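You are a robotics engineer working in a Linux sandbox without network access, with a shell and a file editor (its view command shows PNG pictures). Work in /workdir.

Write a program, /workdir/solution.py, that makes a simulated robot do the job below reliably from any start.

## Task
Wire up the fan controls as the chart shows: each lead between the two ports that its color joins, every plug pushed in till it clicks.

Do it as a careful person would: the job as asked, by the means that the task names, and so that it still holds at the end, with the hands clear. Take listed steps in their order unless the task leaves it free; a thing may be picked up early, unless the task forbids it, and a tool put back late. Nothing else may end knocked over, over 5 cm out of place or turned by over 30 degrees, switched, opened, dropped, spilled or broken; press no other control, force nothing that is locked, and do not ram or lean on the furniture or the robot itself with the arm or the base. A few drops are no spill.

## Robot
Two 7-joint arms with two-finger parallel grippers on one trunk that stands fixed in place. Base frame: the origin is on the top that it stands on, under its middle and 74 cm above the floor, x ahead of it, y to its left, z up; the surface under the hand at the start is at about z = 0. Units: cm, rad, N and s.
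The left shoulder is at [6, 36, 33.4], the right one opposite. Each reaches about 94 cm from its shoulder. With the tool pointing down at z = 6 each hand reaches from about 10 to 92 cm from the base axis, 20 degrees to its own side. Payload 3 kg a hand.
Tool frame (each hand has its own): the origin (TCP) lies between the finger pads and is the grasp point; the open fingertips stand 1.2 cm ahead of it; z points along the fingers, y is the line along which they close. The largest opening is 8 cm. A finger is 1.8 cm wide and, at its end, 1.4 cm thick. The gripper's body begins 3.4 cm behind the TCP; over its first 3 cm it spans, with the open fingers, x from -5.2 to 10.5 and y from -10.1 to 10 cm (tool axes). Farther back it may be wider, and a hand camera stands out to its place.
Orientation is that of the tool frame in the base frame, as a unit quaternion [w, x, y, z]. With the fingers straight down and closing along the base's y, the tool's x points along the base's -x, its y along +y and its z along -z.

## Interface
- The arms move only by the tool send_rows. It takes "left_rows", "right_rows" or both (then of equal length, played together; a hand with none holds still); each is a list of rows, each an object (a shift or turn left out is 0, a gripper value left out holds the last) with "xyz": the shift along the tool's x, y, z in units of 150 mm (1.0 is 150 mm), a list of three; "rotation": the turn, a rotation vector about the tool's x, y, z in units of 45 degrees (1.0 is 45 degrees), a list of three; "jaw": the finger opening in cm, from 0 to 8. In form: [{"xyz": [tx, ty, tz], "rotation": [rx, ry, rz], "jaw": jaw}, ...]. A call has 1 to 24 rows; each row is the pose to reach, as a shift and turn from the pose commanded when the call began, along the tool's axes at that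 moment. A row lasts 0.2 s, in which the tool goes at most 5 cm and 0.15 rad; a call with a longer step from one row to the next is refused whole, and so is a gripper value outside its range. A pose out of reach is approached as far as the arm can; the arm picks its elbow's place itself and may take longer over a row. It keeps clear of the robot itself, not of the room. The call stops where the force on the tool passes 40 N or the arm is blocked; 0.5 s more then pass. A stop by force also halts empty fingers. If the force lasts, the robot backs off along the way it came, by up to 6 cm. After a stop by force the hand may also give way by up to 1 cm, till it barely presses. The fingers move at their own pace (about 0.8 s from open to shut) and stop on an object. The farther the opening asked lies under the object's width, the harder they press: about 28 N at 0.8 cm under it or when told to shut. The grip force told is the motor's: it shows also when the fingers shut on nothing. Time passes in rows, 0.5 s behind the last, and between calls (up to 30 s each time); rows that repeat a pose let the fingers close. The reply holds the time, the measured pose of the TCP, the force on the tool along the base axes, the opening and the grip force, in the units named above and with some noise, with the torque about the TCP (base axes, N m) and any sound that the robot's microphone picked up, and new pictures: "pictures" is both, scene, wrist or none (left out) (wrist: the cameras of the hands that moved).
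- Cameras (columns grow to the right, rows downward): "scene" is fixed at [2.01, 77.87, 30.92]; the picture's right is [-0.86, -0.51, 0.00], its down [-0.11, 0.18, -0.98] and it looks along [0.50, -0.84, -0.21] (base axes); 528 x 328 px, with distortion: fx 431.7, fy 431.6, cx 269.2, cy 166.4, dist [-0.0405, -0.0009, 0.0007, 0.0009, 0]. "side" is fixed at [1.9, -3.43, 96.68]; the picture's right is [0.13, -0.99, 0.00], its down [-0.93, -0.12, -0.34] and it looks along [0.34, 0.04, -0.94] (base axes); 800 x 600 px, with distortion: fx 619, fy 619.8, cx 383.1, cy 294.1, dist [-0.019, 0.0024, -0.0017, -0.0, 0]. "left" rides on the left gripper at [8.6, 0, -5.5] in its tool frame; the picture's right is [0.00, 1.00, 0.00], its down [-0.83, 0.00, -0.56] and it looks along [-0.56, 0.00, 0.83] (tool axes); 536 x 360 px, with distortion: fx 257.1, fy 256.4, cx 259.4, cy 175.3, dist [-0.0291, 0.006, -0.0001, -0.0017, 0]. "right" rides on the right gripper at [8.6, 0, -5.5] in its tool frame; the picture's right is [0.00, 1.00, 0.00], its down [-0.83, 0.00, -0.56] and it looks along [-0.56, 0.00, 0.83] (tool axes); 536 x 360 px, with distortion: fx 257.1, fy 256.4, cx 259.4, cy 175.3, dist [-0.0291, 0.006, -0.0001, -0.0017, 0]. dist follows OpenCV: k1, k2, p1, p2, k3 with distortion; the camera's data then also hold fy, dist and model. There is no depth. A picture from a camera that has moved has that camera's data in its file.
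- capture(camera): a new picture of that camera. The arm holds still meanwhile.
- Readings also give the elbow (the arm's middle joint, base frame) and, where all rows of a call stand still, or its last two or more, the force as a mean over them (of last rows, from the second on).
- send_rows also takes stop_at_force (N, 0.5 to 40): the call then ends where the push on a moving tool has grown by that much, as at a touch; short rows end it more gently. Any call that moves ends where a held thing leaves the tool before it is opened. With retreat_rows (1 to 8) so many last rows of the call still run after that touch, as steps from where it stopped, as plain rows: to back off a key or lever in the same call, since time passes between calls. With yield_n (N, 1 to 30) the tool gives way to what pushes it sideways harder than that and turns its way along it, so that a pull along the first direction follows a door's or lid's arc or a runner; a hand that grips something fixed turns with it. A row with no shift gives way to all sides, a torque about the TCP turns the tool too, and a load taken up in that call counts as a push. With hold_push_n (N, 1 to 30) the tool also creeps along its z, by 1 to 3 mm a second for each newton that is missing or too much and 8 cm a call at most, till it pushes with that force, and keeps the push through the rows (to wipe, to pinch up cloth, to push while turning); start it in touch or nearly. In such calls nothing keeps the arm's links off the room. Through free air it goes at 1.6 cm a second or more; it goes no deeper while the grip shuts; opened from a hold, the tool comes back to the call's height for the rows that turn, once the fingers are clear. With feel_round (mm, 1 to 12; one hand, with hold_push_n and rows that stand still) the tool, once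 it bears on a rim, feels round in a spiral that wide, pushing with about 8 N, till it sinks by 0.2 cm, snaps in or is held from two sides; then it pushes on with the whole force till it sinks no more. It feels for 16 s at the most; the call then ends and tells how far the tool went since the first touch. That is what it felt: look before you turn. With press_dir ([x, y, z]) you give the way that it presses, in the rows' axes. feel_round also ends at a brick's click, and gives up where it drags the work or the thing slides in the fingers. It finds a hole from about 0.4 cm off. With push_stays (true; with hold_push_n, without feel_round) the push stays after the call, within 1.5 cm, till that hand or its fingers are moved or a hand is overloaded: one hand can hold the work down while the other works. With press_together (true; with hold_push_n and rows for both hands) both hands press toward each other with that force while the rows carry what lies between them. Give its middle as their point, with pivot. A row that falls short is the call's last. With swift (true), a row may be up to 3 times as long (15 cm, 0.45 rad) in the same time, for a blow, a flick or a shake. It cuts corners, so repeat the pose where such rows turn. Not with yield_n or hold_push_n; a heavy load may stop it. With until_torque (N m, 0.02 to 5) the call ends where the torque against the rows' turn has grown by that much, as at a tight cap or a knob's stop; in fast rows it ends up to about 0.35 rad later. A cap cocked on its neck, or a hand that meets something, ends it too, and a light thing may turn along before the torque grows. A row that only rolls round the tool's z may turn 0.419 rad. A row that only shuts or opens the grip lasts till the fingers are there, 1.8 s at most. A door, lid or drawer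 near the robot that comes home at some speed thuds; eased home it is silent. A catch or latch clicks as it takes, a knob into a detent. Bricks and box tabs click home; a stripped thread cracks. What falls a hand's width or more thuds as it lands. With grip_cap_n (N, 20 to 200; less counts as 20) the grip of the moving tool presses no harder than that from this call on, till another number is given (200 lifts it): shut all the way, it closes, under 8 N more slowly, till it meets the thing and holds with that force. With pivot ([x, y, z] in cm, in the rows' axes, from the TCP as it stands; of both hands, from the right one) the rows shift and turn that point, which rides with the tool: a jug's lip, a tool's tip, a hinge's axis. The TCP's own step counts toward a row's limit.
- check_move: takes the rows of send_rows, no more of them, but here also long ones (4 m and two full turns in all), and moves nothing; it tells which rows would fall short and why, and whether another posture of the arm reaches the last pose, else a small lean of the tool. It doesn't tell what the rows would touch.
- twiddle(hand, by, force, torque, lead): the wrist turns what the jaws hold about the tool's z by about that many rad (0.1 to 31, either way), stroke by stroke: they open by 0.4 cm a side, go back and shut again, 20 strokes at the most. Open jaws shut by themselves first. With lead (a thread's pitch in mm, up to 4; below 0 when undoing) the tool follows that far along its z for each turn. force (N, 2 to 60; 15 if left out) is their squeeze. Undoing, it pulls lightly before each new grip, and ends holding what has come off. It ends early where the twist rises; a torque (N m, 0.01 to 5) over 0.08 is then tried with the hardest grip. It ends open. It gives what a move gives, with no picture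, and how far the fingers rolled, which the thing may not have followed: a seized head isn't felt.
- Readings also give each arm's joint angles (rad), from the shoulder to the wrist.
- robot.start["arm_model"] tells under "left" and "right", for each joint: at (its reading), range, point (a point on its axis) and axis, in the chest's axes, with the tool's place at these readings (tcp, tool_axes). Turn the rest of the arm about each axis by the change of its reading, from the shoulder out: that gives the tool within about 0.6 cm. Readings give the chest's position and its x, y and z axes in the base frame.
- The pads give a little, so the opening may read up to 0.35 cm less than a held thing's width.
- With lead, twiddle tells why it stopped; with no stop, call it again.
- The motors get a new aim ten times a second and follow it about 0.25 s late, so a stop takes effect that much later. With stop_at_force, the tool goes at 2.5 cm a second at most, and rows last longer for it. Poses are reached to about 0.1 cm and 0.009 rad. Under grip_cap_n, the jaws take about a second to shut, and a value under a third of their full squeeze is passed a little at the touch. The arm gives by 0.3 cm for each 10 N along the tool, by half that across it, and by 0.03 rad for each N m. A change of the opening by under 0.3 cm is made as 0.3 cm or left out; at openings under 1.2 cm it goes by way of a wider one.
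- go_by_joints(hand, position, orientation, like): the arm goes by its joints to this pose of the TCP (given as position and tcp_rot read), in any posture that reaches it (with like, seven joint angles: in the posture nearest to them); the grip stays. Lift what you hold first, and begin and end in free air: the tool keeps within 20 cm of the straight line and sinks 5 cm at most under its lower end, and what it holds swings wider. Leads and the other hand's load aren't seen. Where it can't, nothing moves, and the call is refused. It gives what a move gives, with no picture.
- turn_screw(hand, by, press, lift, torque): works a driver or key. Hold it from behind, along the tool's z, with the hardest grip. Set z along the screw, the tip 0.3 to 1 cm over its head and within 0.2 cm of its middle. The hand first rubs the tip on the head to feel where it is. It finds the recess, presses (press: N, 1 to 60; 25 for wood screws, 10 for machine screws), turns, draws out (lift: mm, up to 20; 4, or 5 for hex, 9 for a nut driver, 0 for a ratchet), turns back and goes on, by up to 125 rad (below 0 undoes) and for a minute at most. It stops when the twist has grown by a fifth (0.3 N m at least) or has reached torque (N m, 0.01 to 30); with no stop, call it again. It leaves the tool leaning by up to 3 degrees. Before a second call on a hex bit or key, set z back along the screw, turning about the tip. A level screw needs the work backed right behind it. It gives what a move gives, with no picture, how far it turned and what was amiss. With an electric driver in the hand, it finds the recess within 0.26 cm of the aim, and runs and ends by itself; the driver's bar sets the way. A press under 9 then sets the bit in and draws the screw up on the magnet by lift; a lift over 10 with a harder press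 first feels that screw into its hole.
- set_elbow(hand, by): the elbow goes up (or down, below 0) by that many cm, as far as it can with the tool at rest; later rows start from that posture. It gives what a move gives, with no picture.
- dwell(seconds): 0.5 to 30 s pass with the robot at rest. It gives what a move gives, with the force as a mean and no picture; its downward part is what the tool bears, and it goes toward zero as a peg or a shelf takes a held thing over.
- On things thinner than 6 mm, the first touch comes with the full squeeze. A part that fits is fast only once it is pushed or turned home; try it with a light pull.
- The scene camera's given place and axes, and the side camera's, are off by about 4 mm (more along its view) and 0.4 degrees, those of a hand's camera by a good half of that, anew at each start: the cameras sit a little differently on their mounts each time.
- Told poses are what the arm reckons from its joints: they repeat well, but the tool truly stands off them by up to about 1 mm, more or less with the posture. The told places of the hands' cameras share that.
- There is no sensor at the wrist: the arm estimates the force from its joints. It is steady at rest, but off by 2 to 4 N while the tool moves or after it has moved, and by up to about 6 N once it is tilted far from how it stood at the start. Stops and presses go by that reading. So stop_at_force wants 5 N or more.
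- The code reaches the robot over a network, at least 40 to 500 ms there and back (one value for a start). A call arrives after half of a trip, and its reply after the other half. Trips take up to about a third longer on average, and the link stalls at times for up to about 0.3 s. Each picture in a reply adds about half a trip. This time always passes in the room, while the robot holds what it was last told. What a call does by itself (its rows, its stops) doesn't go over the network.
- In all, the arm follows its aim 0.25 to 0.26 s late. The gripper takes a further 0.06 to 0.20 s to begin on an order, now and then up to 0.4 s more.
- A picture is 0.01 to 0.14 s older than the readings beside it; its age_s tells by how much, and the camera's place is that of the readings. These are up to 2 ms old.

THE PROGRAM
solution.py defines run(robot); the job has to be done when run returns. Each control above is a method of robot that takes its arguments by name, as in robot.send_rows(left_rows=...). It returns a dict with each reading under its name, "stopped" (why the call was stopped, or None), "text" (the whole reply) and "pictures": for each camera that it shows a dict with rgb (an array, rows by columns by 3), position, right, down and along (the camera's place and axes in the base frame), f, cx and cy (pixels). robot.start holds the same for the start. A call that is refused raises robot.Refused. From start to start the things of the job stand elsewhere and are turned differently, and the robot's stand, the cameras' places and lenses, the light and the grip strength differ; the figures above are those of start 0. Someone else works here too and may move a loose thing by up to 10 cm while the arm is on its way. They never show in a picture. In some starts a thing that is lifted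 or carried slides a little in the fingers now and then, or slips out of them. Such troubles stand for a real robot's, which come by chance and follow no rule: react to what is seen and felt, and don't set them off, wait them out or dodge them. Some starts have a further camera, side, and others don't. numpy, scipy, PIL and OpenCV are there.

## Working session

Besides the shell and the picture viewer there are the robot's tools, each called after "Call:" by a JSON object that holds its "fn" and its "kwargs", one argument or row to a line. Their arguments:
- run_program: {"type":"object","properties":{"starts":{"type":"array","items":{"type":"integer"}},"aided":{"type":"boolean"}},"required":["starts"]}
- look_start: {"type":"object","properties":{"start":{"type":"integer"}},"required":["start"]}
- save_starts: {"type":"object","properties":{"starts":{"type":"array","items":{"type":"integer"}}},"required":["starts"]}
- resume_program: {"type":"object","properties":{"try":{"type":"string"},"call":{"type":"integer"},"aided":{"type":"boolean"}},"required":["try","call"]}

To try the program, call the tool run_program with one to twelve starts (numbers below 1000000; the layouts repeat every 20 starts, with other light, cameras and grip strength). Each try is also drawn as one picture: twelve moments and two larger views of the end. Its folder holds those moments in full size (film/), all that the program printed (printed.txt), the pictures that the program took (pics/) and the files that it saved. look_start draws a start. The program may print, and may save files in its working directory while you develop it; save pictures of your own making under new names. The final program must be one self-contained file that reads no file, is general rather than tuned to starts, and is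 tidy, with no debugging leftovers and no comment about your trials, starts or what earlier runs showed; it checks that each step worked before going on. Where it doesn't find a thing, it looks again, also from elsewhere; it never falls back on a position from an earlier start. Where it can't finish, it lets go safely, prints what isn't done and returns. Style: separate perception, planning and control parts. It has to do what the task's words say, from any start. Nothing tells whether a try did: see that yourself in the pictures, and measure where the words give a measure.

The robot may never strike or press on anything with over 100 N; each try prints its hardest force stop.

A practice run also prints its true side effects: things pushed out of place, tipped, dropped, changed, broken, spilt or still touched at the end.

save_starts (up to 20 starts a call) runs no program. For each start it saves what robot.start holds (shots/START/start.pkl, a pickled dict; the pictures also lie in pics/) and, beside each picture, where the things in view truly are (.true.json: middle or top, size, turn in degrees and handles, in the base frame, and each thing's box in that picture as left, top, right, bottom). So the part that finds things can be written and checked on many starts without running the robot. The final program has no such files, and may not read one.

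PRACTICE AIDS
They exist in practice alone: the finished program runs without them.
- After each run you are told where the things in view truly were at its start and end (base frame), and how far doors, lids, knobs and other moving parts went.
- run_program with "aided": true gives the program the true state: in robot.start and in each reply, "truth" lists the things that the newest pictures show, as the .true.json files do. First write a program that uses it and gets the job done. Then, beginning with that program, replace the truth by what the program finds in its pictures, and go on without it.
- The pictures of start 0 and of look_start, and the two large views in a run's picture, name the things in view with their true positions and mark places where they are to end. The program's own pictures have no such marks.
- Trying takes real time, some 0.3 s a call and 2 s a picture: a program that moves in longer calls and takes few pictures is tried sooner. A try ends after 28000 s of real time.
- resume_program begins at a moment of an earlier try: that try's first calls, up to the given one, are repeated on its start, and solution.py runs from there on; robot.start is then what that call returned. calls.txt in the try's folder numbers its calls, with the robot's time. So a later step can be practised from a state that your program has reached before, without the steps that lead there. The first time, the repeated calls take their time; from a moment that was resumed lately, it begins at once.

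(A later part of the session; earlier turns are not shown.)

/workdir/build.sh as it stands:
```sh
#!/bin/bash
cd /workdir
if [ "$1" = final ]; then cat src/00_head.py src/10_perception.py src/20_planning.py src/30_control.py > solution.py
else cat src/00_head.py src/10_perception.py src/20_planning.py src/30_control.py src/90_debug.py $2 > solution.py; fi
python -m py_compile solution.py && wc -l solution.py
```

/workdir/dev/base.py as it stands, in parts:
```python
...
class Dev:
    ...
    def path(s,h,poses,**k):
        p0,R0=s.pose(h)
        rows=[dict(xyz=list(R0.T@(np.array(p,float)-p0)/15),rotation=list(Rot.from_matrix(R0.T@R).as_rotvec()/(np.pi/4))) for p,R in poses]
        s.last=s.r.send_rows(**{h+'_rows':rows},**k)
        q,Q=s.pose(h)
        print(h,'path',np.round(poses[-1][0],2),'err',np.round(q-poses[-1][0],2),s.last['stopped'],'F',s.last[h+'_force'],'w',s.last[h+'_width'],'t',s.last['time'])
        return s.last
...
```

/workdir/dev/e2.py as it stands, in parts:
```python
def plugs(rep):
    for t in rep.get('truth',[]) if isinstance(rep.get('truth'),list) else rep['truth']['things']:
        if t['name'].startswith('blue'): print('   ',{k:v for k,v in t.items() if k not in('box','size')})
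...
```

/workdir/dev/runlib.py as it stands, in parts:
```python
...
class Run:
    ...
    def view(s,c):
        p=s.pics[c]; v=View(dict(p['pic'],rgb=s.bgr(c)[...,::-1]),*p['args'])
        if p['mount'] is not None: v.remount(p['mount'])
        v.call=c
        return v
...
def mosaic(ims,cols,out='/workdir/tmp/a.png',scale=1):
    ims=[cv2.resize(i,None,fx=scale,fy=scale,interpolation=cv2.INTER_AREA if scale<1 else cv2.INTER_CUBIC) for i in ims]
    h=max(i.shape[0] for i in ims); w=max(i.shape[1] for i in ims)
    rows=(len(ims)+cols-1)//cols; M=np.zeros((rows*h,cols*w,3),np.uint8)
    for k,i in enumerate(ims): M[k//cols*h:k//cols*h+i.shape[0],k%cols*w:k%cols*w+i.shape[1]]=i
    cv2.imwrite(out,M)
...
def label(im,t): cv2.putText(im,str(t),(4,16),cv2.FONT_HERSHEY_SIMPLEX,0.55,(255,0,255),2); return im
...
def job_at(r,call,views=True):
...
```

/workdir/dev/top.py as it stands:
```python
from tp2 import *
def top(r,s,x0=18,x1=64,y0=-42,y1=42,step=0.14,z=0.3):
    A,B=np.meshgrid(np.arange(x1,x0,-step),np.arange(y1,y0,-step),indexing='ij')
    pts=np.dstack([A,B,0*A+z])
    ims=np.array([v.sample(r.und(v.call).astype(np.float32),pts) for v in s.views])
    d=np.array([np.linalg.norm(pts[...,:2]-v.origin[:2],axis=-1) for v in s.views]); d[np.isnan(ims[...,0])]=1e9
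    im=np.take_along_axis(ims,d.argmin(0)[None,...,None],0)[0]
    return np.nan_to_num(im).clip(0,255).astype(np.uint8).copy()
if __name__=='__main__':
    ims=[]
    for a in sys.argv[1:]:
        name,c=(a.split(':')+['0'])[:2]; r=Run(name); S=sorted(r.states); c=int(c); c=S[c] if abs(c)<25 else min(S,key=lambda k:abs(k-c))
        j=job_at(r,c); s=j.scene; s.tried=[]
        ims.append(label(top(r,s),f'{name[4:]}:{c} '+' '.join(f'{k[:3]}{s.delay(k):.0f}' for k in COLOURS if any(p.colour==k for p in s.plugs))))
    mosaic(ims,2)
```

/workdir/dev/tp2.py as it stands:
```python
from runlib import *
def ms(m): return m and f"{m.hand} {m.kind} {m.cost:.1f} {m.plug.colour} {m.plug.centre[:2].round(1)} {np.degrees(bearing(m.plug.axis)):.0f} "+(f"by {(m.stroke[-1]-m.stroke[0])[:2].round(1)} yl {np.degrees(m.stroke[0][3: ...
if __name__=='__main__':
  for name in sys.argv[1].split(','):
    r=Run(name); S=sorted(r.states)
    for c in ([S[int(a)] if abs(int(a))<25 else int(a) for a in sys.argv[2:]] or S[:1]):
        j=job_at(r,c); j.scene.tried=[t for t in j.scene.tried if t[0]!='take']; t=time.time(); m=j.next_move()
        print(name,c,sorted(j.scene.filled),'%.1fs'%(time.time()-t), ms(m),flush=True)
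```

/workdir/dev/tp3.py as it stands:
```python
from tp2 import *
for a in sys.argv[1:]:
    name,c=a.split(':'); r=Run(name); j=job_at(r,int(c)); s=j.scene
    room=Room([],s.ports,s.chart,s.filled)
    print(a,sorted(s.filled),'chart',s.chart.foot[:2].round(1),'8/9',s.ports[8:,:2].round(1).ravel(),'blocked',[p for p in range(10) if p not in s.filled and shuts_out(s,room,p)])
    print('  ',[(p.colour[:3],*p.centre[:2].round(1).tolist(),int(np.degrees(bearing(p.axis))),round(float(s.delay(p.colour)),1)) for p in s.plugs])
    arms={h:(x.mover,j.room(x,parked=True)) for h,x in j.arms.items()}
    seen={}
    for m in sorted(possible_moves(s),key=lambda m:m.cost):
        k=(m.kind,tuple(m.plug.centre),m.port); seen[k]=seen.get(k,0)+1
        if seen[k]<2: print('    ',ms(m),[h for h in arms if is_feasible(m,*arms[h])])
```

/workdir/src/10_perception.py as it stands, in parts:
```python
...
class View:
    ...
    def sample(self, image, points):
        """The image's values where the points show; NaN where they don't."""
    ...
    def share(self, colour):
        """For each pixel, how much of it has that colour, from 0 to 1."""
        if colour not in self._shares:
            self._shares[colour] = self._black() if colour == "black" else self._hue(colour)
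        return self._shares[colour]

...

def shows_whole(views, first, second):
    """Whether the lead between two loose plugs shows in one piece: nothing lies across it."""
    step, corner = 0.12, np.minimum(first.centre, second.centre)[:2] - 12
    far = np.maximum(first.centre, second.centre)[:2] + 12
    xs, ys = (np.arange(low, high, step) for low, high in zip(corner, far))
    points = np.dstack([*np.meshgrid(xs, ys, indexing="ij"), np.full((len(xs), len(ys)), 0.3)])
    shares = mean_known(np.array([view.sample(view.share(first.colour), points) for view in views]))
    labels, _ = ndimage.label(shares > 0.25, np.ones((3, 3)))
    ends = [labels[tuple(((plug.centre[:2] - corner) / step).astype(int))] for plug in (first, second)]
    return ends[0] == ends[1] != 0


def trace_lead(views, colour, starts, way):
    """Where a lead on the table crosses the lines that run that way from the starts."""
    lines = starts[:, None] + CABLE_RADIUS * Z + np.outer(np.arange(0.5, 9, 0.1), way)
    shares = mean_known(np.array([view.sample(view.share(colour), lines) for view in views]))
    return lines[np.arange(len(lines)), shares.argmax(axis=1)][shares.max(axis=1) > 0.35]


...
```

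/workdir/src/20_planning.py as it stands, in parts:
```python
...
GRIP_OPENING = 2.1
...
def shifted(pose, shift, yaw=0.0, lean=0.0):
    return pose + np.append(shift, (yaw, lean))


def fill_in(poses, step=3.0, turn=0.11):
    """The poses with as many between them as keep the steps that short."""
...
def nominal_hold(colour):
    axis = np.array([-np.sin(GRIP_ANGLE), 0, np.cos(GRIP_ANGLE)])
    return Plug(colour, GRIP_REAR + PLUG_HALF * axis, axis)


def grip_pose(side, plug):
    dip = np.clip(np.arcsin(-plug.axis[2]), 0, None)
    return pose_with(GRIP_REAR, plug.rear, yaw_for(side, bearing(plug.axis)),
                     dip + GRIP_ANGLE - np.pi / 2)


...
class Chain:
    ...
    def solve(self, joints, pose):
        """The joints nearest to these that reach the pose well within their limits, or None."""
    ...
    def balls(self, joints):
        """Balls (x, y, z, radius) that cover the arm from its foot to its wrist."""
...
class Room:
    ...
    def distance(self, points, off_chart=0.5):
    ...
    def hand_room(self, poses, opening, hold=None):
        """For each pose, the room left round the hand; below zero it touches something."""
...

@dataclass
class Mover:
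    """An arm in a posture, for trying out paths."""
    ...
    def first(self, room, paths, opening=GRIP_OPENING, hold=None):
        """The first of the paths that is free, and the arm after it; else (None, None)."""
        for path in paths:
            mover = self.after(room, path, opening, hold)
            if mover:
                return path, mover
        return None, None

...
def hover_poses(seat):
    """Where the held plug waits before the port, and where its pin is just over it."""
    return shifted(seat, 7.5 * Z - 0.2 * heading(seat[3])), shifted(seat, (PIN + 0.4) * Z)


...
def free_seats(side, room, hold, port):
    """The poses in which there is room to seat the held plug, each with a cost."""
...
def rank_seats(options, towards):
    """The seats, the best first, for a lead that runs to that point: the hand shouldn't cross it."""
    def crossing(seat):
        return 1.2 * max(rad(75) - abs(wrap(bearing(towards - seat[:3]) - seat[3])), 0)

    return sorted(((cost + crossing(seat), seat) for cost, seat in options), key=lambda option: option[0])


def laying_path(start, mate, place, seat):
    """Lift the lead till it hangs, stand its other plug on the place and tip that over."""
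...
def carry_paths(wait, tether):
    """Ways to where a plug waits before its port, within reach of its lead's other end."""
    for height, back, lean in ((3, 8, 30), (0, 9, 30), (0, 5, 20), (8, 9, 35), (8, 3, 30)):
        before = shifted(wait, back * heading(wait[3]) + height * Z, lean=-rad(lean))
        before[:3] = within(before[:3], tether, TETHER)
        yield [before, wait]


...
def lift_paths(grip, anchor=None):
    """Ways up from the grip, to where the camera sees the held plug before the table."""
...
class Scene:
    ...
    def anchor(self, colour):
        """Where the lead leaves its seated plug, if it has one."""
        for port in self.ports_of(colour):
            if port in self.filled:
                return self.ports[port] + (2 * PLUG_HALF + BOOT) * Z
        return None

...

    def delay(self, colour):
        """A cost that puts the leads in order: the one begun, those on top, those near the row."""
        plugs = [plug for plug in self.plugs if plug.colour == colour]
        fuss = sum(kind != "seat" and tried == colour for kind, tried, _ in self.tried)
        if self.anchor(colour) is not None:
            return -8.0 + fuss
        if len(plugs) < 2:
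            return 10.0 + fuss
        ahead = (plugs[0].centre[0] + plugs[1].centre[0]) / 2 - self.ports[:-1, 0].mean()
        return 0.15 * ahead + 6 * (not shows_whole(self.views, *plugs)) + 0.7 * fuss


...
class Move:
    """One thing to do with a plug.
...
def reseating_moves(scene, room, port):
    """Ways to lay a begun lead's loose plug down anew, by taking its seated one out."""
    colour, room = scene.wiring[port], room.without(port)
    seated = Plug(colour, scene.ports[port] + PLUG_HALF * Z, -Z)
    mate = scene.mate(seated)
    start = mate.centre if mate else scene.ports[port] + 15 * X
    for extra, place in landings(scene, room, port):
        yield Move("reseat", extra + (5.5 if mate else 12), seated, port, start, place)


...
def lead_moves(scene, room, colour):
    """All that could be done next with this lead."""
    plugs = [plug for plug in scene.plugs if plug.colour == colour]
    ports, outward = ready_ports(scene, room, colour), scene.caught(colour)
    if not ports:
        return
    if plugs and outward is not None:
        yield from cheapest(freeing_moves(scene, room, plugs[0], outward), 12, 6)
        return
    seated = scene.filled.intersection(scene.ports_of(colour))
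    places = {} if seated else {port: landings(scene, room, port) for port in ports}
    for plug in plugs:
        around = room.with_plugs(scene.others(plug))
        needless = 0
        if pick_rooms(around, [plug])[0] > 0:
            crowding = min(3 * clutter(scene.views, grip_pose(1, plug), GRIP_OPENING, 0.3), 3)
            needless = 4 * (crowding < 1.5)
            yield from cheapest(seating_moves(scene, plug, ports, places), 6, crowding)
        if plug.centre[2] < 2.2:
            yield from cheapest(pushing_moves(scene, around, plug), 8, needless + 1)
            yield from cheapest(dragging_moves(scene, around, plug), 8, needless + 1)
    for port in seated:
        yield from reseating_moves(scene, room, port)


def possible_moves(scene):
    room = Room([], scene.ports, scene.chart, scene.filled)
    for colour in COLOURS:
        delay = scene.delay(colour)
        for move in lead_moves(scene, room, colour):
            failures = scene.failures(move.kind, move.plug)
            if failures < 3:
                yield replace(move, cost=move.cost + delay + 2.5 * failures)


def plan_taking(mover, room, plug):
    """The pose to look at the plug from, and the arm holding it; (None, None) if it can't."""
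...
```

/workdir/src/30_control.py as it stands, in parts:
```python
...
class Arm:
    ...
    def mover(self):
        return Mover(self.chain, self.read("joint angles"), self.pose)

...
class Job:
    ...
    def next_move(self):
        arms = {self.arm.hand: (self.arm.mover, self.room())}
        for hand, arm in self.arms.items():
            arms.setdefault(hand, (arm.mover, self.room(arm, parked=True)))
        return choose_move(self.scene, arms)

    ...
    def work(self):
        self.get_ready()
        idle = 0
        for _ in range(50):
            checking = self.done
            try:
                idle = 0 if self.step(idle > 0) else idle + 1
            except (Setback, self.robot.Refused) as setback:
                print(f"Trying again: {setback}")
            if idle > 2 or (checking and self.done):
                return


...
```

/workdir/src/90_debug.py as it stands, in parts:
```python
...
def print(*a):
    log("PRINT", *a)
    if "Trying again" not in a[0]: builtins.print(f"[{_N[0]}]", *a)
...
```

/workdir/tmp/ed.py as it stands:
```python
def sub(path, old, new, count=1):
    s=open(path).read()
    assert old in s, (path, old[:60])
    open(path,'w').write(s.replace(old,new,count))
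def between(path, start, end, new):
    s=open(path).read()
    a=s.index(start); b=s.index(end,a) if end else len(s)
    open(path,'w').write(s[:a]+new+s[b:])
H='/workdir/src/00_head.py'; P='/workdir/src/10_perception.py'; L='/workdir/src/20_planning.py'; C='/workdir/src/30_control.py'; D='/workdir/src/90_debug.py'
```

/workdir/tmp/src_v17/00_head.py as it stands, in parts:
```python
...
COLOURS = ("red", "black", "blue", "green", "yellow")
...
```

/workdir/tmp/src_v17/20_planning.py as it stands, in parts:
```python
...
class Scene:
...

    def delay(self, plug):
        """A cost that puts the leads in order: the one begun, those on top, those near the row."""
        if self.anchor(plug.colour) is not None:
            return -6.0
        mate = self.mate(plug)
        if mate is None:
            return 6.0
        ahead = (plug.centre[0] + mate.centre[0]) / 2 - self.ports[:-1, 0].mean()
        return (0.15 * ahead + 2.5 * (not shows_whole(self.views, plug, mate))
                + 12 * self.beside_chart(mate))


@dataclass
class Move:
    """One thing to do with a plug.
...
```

View /workdir/tmp/a.png

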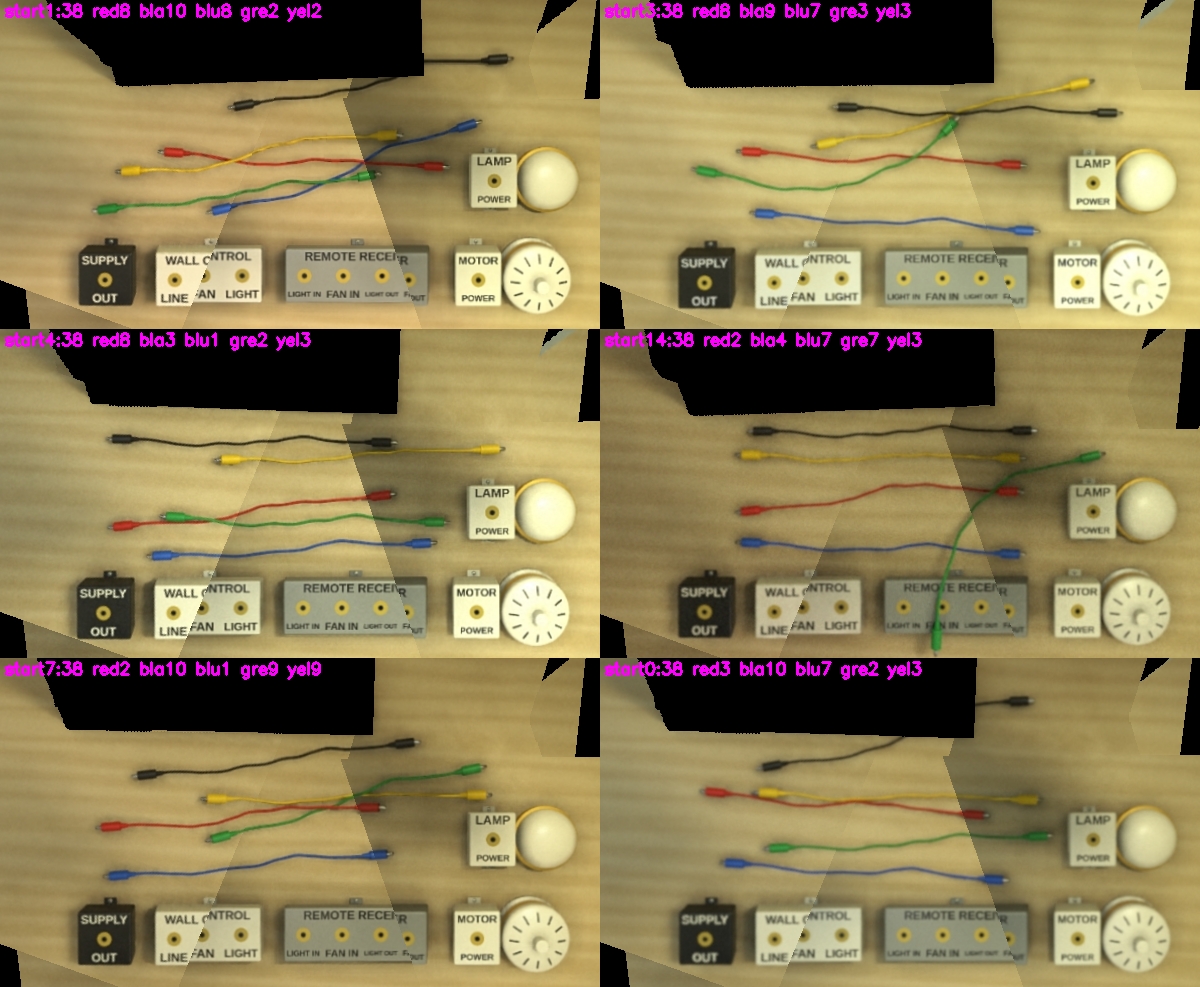

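```bash
cd /workdir; cat > tmp/t5.py <<'E'
import sys; sys.path.insert(0,'/workdir/dev')
from tp2 import *
def whole(views, first, second, mode, th):
    step, corner = 0.1, np.minimum(first.centre, second.centre)[:2] - 12
    far = np.maximum(first.centre, second.centre)[:2] + 12
    xs, ys = (np.arange(low, high, step) for low, high in zip(corner, far))
    points = np.dstack([*np.meshgrid(xs, ys, indexing="ij"), np.full((len(xs), len(ys)), 0.35)])
    S=np.array([view.sample(view.share(first.colour), points) for view in views[:3]])
    if mode=='max': sh=np.nan_to_num(S).max(0)
    else:
        d=np.array([np.linalg.norm(points-v.origin,axis=-1) for v in views[:3]]); d[np.isnan(S)]=1e3
        w=np.exp(-(d-d.min(0))/1.5); sh=(np.nan_to_num(S)*w).sum(0)/w.sum(0)
    labels, _ = ndimage.label(sh > th, np.ones((3, 3)))
    ends = [labels[tuple(((plug.centre[:2] - corner) / step).astype(int))] for plug in (first, second)]
    return ends[0] == ends[1] != 0
for name in ('017_start1','017_start3','017_start4','017_start14','017_start7','017_start0','017_start10','017_start11','017_start19','017_start2'):
    r=Run(name); s=job_at(r,sorted(r.states)[0]).scene
    print(name,end=' ')
    for mode,th in (('max',0.4),('max',0.55),('near',0.25),('near',0.35)):
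        print('|',' '.join(c[:3] for c in COLOURS if len(P:=[p for p in s.plugs if p.colour==c])==2 and not whole(s.views,*P,mode,th)).ljust(16),end='')
    print()
E
python tmp/t5.py
```

```text
017_start1 | red bla blu     | red bla blu     | red bla blu     | red bla blu     
017_start3 | red bla blu     | red bla blu gre | red bla blu     | red bla blu     
017_start4 | red bla         | red bla         | red             | red bla         
017_start14 | bla blu         | bla blu gre     | red blu gre     | red blu gre     
017_start7 | bla gre yel     | bla blu gre yel | bla gre yel     | bla gre yel     
017_start0 | bla blu gre     | red bla blu gre yel| bla blu         | bla blu gre     
017_start10 | bla yel         | bla yel         | bla             | bla yel         
017_start11 | bla yel         | bla yel         | bla yel         | bla yel         
017_start19 | yel             | bla blu yel     |                 | bla yel         
017_start2 | bla             | bla blu         | bla             | bla             
```

```bash
cd /workdir; cat > tmp/t5.py <<'E'
import sys; sys.path.insert(0,'/workdir/dev')
from tp2 import *
def covered(views):
    xs, ys = np.arange(20, 60, 0.1), np.arange(-44, 44, 0.1)
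    points = np.dstack([*np.meshgrid(xs, ys, indexing="ij"), np.full((len(xs), len(ys)), 0.35)])
    seen = np.array([view.sample(view.value, points) > 0 for view in views])
    weights = seen * np.exp(-np.array([np.linalg.norm(points - view.origin, axis=-1) for view in views]) / 1.5)
    weights /= weights.sum(axis=0) + 1e-40
    leads = {colour: (weights * np.nan_to_num([view.sample(view.share(colour), points) for view in views])).sum(axis=0) > 0.25
             for colour in COLOURS}
    out={}
    for colour, lead in leads.items():
        pieces, count = ndimage.label(lead, np.ones((3, 3)))
        big = np.flatnonzero(np.bincount(pieces.ravel())[1:] > 60) + 1
        others = np.any([mask for other, mask in leads.items() if other not in (colour,'black')], axis=0)
        over = ndimage.binary_dilation(others, iterations=2) & (ndimage.distance_transform_edt(~lead) < 15)
        joined, _ = ndimage.label(lead | over, np.ones((3, 3)))
        out[colour]=len(big)-len(set(ndimage.maximum(joined,pieces,big))) if len(big) else 0
    return out,leads
ims=[]
for name in ('017_start1','017_start3','017_start4','017_start14','017_start7','017_start0','017_start10','017_start11','017_start19','017_start2'):
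    r=Run(name); s=job_at(r,sorted(r.states)[0]).scene
    t=time.time(); o,leads=covered(s.views); print(name,{k:v for k,v in o.items() if v},round(time.time()-t,1))
    im=np.full(leads['red'].shape+(3,),255,np.uint8)
    for c,col in zip(COLOURS,((0,0,255),(0,0,0),(255,0,0),(0,160,0),(0,200,255))): im[leads[c]]=col
    ims.append(label(im[::-1,::-1][:330,100:-40].copy(),name))
mosaic(ims[:6],2,scale=0.85)
E
python tmp/t5.py
```

```text
017_start1 {'red': 1, 'black': 7, 'blue': 2} 0.9
017_start3 {'red': 1, 'black': 1} 0.7
017_start4 {'red': 2, 'black': 2} 0.5
017_start14 {'red': 1, 'black': 9, 'green': 1} 0.6
017_start7 {'black': 2, 'green': 1, 'yellow': 1} 0.7
017_start0 {'black': 1} 0.8
017_start10 {'black': 5} 0.8
017_start11 {'black': 4} 0.8
017_start19 {'black': 3} 0.8
017_start2 {'black': 3} 0.8
```

View /workdir/tmp/a.png

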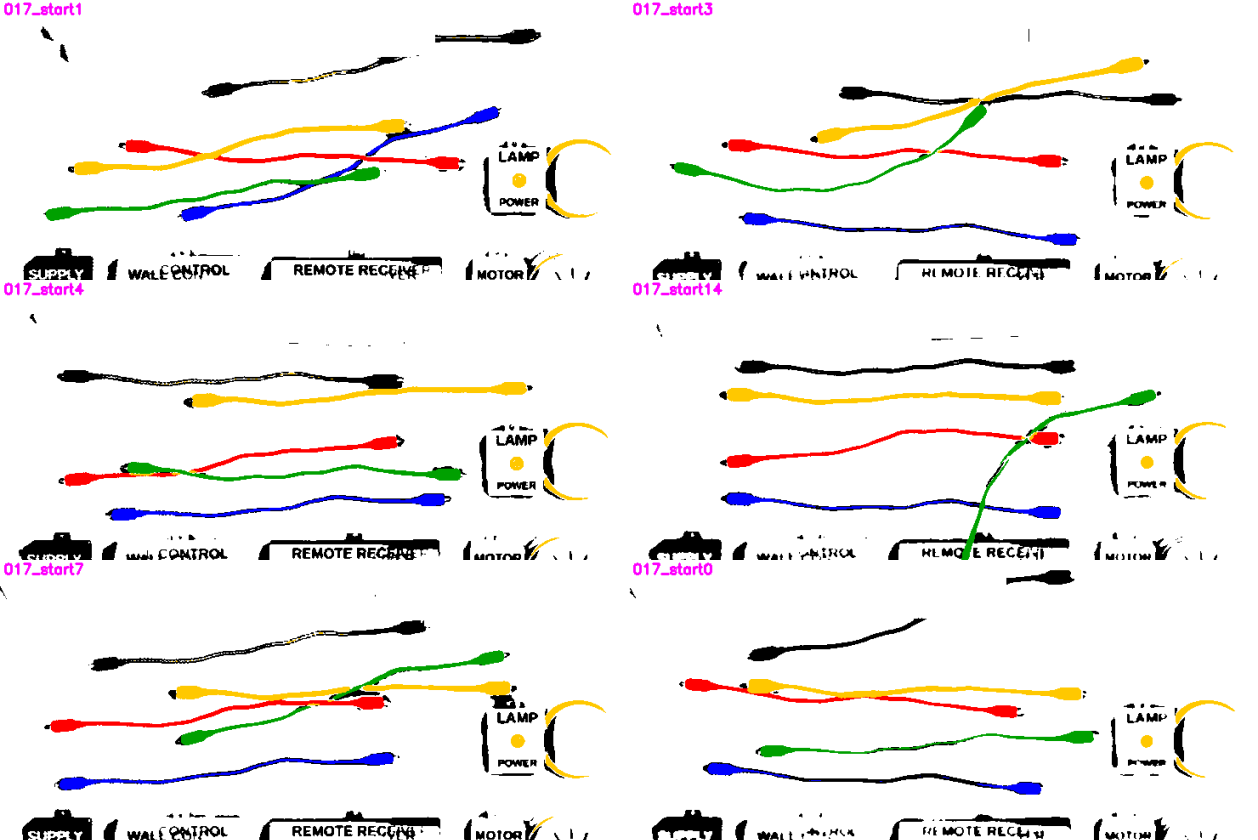

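```bash
cd /workdir/tmp; cat > e6.py <<'E'
from ed import *
between(P,"def shows_whole(","def trace_lead",'''def uncovered_length(views, plug, mate):
    """How far a lead shows from this plug before another one lies across it."""
    step, corner = 0.1, np.minimum(plug.centre, mate.centre)[:2] - 10
    far = np.maximum(plug.centre, mate.centre)[:2] + 10
    xs, ys = (np.arange(low, high, step) for low, high in zip(corner, far))
    points = np.dstack([*np.meshgrid(xs, ys, indexing="ij"), np.full((len(xs), len(ys)), 0.35)])
    shares = np.array([view.sample(np.maximum(view.share(plug.colour), 0.5 * view.share("black"))
                                   if plug.colour == "blue" else view.share(plug.colour), points) for view in views])
    ranges = np.array([np.linalg.norm(points - view.origin, axis=-1) for view in views])
    weights = np.isfinite(shares) * np.exp(-ranges / 1.5) + 1e-40
    labels, _ = ndimage.label(np.average(np.nan_to_num(shares), 0, weights) > 0.2, np.ones((3, 3)))
    piece = labels == labels[tuple(((plug.centre[:2] - corner) / step).astype(int))]
    return np.linalg.norm(points[piece] - plug.centre, axis=-1).max()


''')
between(L,"    def delay(self, colour):","@dataclass\nclass Move:",'''    def delay(self, plug):
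        """A cost that puts the plugs in order: the begun lead's, those on top, those near the row."""
        fuss = sum(kind != "seat" and colour == plug.colour for kind, colour, _ in self.tried)
        mate = self.mate(plug)
        if self.anchor(plug.colour) is not None:
            return fuss - 8
        if mate is None:
            return fuss + 10
        ahead = (plug.centre[0] + mate.centre[0]) / 2 - self.ports[:-1, 0].mean()
        covered = 1 - uncovered_length(self.views, plug, mate) / np.linalg.norm(plug.centre - mate.centre)
        return 0.7 * fuss + 0.15 * ahead + (covered > 0.05) * (1.5 + 4 * covered)


''')
sub(L,"12, 6)","12, scene.delay(plugs[0]) + 5)")
sub(L,"        needless = 0\n","        delay, needless = scene.delay(plug), 0\n")
sub(L,"6, crowding)","6, delay + crowding)")
sub(L,"8, needless + 1)","8, delay + needless + 1)",2)
sub(L,"        yield from reseating_moves(scene, room, port)\n","        yield from reseating_moves(scene, room, port)\n")
sub(L,'''Move("reseat", extra + (5.5 if mate else 12)''','''Move("reseat", scene.delay(seated) + extra + (5.5 if mate else 12)''')
sub(L,'''        delay = scene.delay(colour)
''','')
sub(L,"move.cost + delay + 2.5 * failures","move.cost + 2.5 * failures")
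E
python e6.py; cd ..; sed -i 's/s.delay(p.colour)/s.delay(p)/' dev/tp3.py; sed -i "s/' '.join(f'{k\[:3\]}{s.delay(k):.0f}' for k in COLOURS if any(p.colour==k for p in s.plugs))/''/" dev/top.py; cat > tmp/t5.py <<'E'
import sys; sys.path.insert(0,'/workdir/dev')
from tp2 import *
for name in ('017_start1','017_start3','017_start4','017_start14','017_start7','017_start0','017_start10','017_start11','017_start19','017_start2'):
    r=Run(name); j=job_at(r,sorted(r.states)[0]); s=j.scene; s.tried=[]
    print(name,[(p.colour[:3],int(p.centre[1]),int(u)) for p in s.plugs if s.mate(p) and (u:=uncovered_length(s.views,p,s.mate(p)))<34], ms(j.next_move()))
E
python tmp/t5.py
```

```text
017_start1 [('red', 17, 7), ('red', -18, 27), ('bla', 8, 8), ('bla', -27, 10), ('blu', 11, 14), ('blu', -23, 14)] right seat 4.7 yellow [40.2 23.5] 92 port 8 end [ 46.  -10.1]
017_start3 [('red', -15, 12), ('red', 20, 22), ('bla', 7, 14), ('bla', -28, 21)] right seat 3.6 blue [34.2 19. ] 89 port 3 end [ 42.3 -10.6]
017_start4 [('red', -11, 23), ('red', 24, 7)] left seat 5.5 red [ 40.7 -11.3] -83 port 1 end [42.4 35.8]
017_start14 [('red', 20, 33), ('red', -15, 1), ('blu', -15, 7), ('blu', 20, 28), ('gre', -26, 14), ('gre', -4, 21)] right seat 4.1 blue [34.2 20.9] 89 port 3 end [44.2 -8.9]
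017_start7 [('gre', -23, 19), ('gre', 11, 14), ('yel', 11, 19), ('yel', -24, 15)] left seat 2.2 blue [ 36.5 -10.8] -86 port 4 end [40.4 19.4]
017_start0 [('bla', -16, 6), ('bla', 18, 19)] right seat 2.5 blue [35.3 23.2] 87 port 3 end [47.3 -4.7]
017_start10 [('bla', 12, 26), ('bla', -22, 8)] right seat 1.6 blue [33.  13.9] 89 port 3 end [ 44.1 -13.8]
017_start11 [('bla', -14, 8), ('bla', 21, 9), ('yel', 12, 25), ('yel', -17, 3)] right seat 2.1 blue [33.3 21.8] 94 port 3 end [45.8 -6.9]
017_start19 [] left seat 2.5 blue [ 32.8 -23.5] -92 port 4 end [45.8  3.9]
017_start2 [('bla', 11, 23), ('bla', -24, 6)] right seat 2.7 blue [34.5 15.5] 90 port 3 end [47.1 -9.7]
```

```bash
cd /workdir; python dev/tp3.py 017_start4:38 | head -8; cat > dev/why.py <<'E'
from tp2 import *
def why(mover,room,poses,opening=GRIP_OPENING,hold=None):
    path = fill_in([mover.pose, *poses], step=2.0, turn=0.08)
    rooms = room.hand_room(path, opening, hold)
    if rooms[1:].min() < min(rooms[0] - 0.1, 0): return f'hand {rooms.min():.2f} at {path[rooms.argmin()]}'
    q=mover.joints
    for p in [*path[2:-1:2], path[-1]]:
        n=mover.chain.solve(q,p)
        if n is None: return f'ik at {p} from {q}'
        q=n; b=mover.chain.balls(q)[:8]; d=room.distance(b[:,:3])-b[:,3]
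        if d.min()<0.5: return f'ball {d.argmin()} {b[d.argmin()]} at {p}'
    return 'ok'
if __name__=='__main__':
    name,c=sys.argv[1].split(':'); r=Run(name); j=job_at(r,int(c)); s=j.scene
    for m in [m for m in sorted(possible_moves(s),key=lambda m:m.cost) if m.kind=='seat' and m.plug.colour==sys.argv[2]][:int(sys.argv[3])]:
      print(ms(m))
      for h,a in j.arms.items():
        room=j.room(a,parked=True); look,holding=plan_taking(a.mover,room,m.plug); print(' ',h,'take',holding and holding.joints)
        if not holding:
            g=grip_pose(a.side,m.plug); print('    ',why(a.mover,room,[shifted(g,25*Z),g])); continue
        lift,lifted=holding.first(room,lift_paths(holding.pose,m.other_end if m.mate is None else None),1.3); hold=nominal_hold('')
        for _,seat in rank_seats(free_seats(a.side,room,hold,m.port),m.other_end)[:2]:
            wait,hover=hover_poses(seat)
            print('    ',np.degrees(seat[3:]),why(lifted,room,([] if m.mate is None else laying_path(lifted.pose,m.mate,m.other_end,seat))+next(carry_paths(wait,m.other_end))+[hover,seat],1.3))
E
python dev/why.py 017_start4:38 blue 2
```

```text
017_start4:38 [] chart [53.3  7.9] 8/9 [ 25.9 -24.3  38.8 -26.5] blocked [7, 9]
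   [('red', 40.7, -11.3, -82, 4.9), ('red', 36.6, 24.7, 96, 6.5), ('bla', 48.6, 24.9, 89, 3.4), ('bla', 48.1, -11.4, -91, 3.4), ('blu', 32.5, 19.3, 94, 1.1), ('blu', 34.1, -16.9, -88, 1.1), ('gre', 37.1, -18.7, -90, 1.7), ('gre', 37.9, 17.5, 86, 1.7), ('yel', 45.8, 9.9, 92, 3.1), ('yel', 47.1, -26.3, -87, 3.1)]
      seat 5.3 red [ 40.7 -11.3] -83 port 1 end [42.4 35.8] ['left']
      drag 5.6 blue [32.5 19.3] 94 by [9.8 9. ] yl [58.  0.] op 4.3 ['right']
      seat 5.8 yellow [ 47.1 -26.3] -87 port 8 end [40.3 -4.5] ['left']
      seat 6.0 red [ 40.7 -11.3] -83 port 0 end [40.4  6.8] ['left']
      drag 6.1 blue [ 34.1 -16.9] -89 by [10.2 -3. ] yl [-62.   0.] op 3.8 ['left']
      push 6.2 yellow [45.8  9.9] 92 by [-4.3 -0.2] yl [2. 0.] op 0.0 ['left', 'right']
```

```bash
cd /workdir; sed -i 's/for _ in range(50):/for _ in range(30):/' src/30_control.py; ./build.sh
```

```text
1983 solution.py
```

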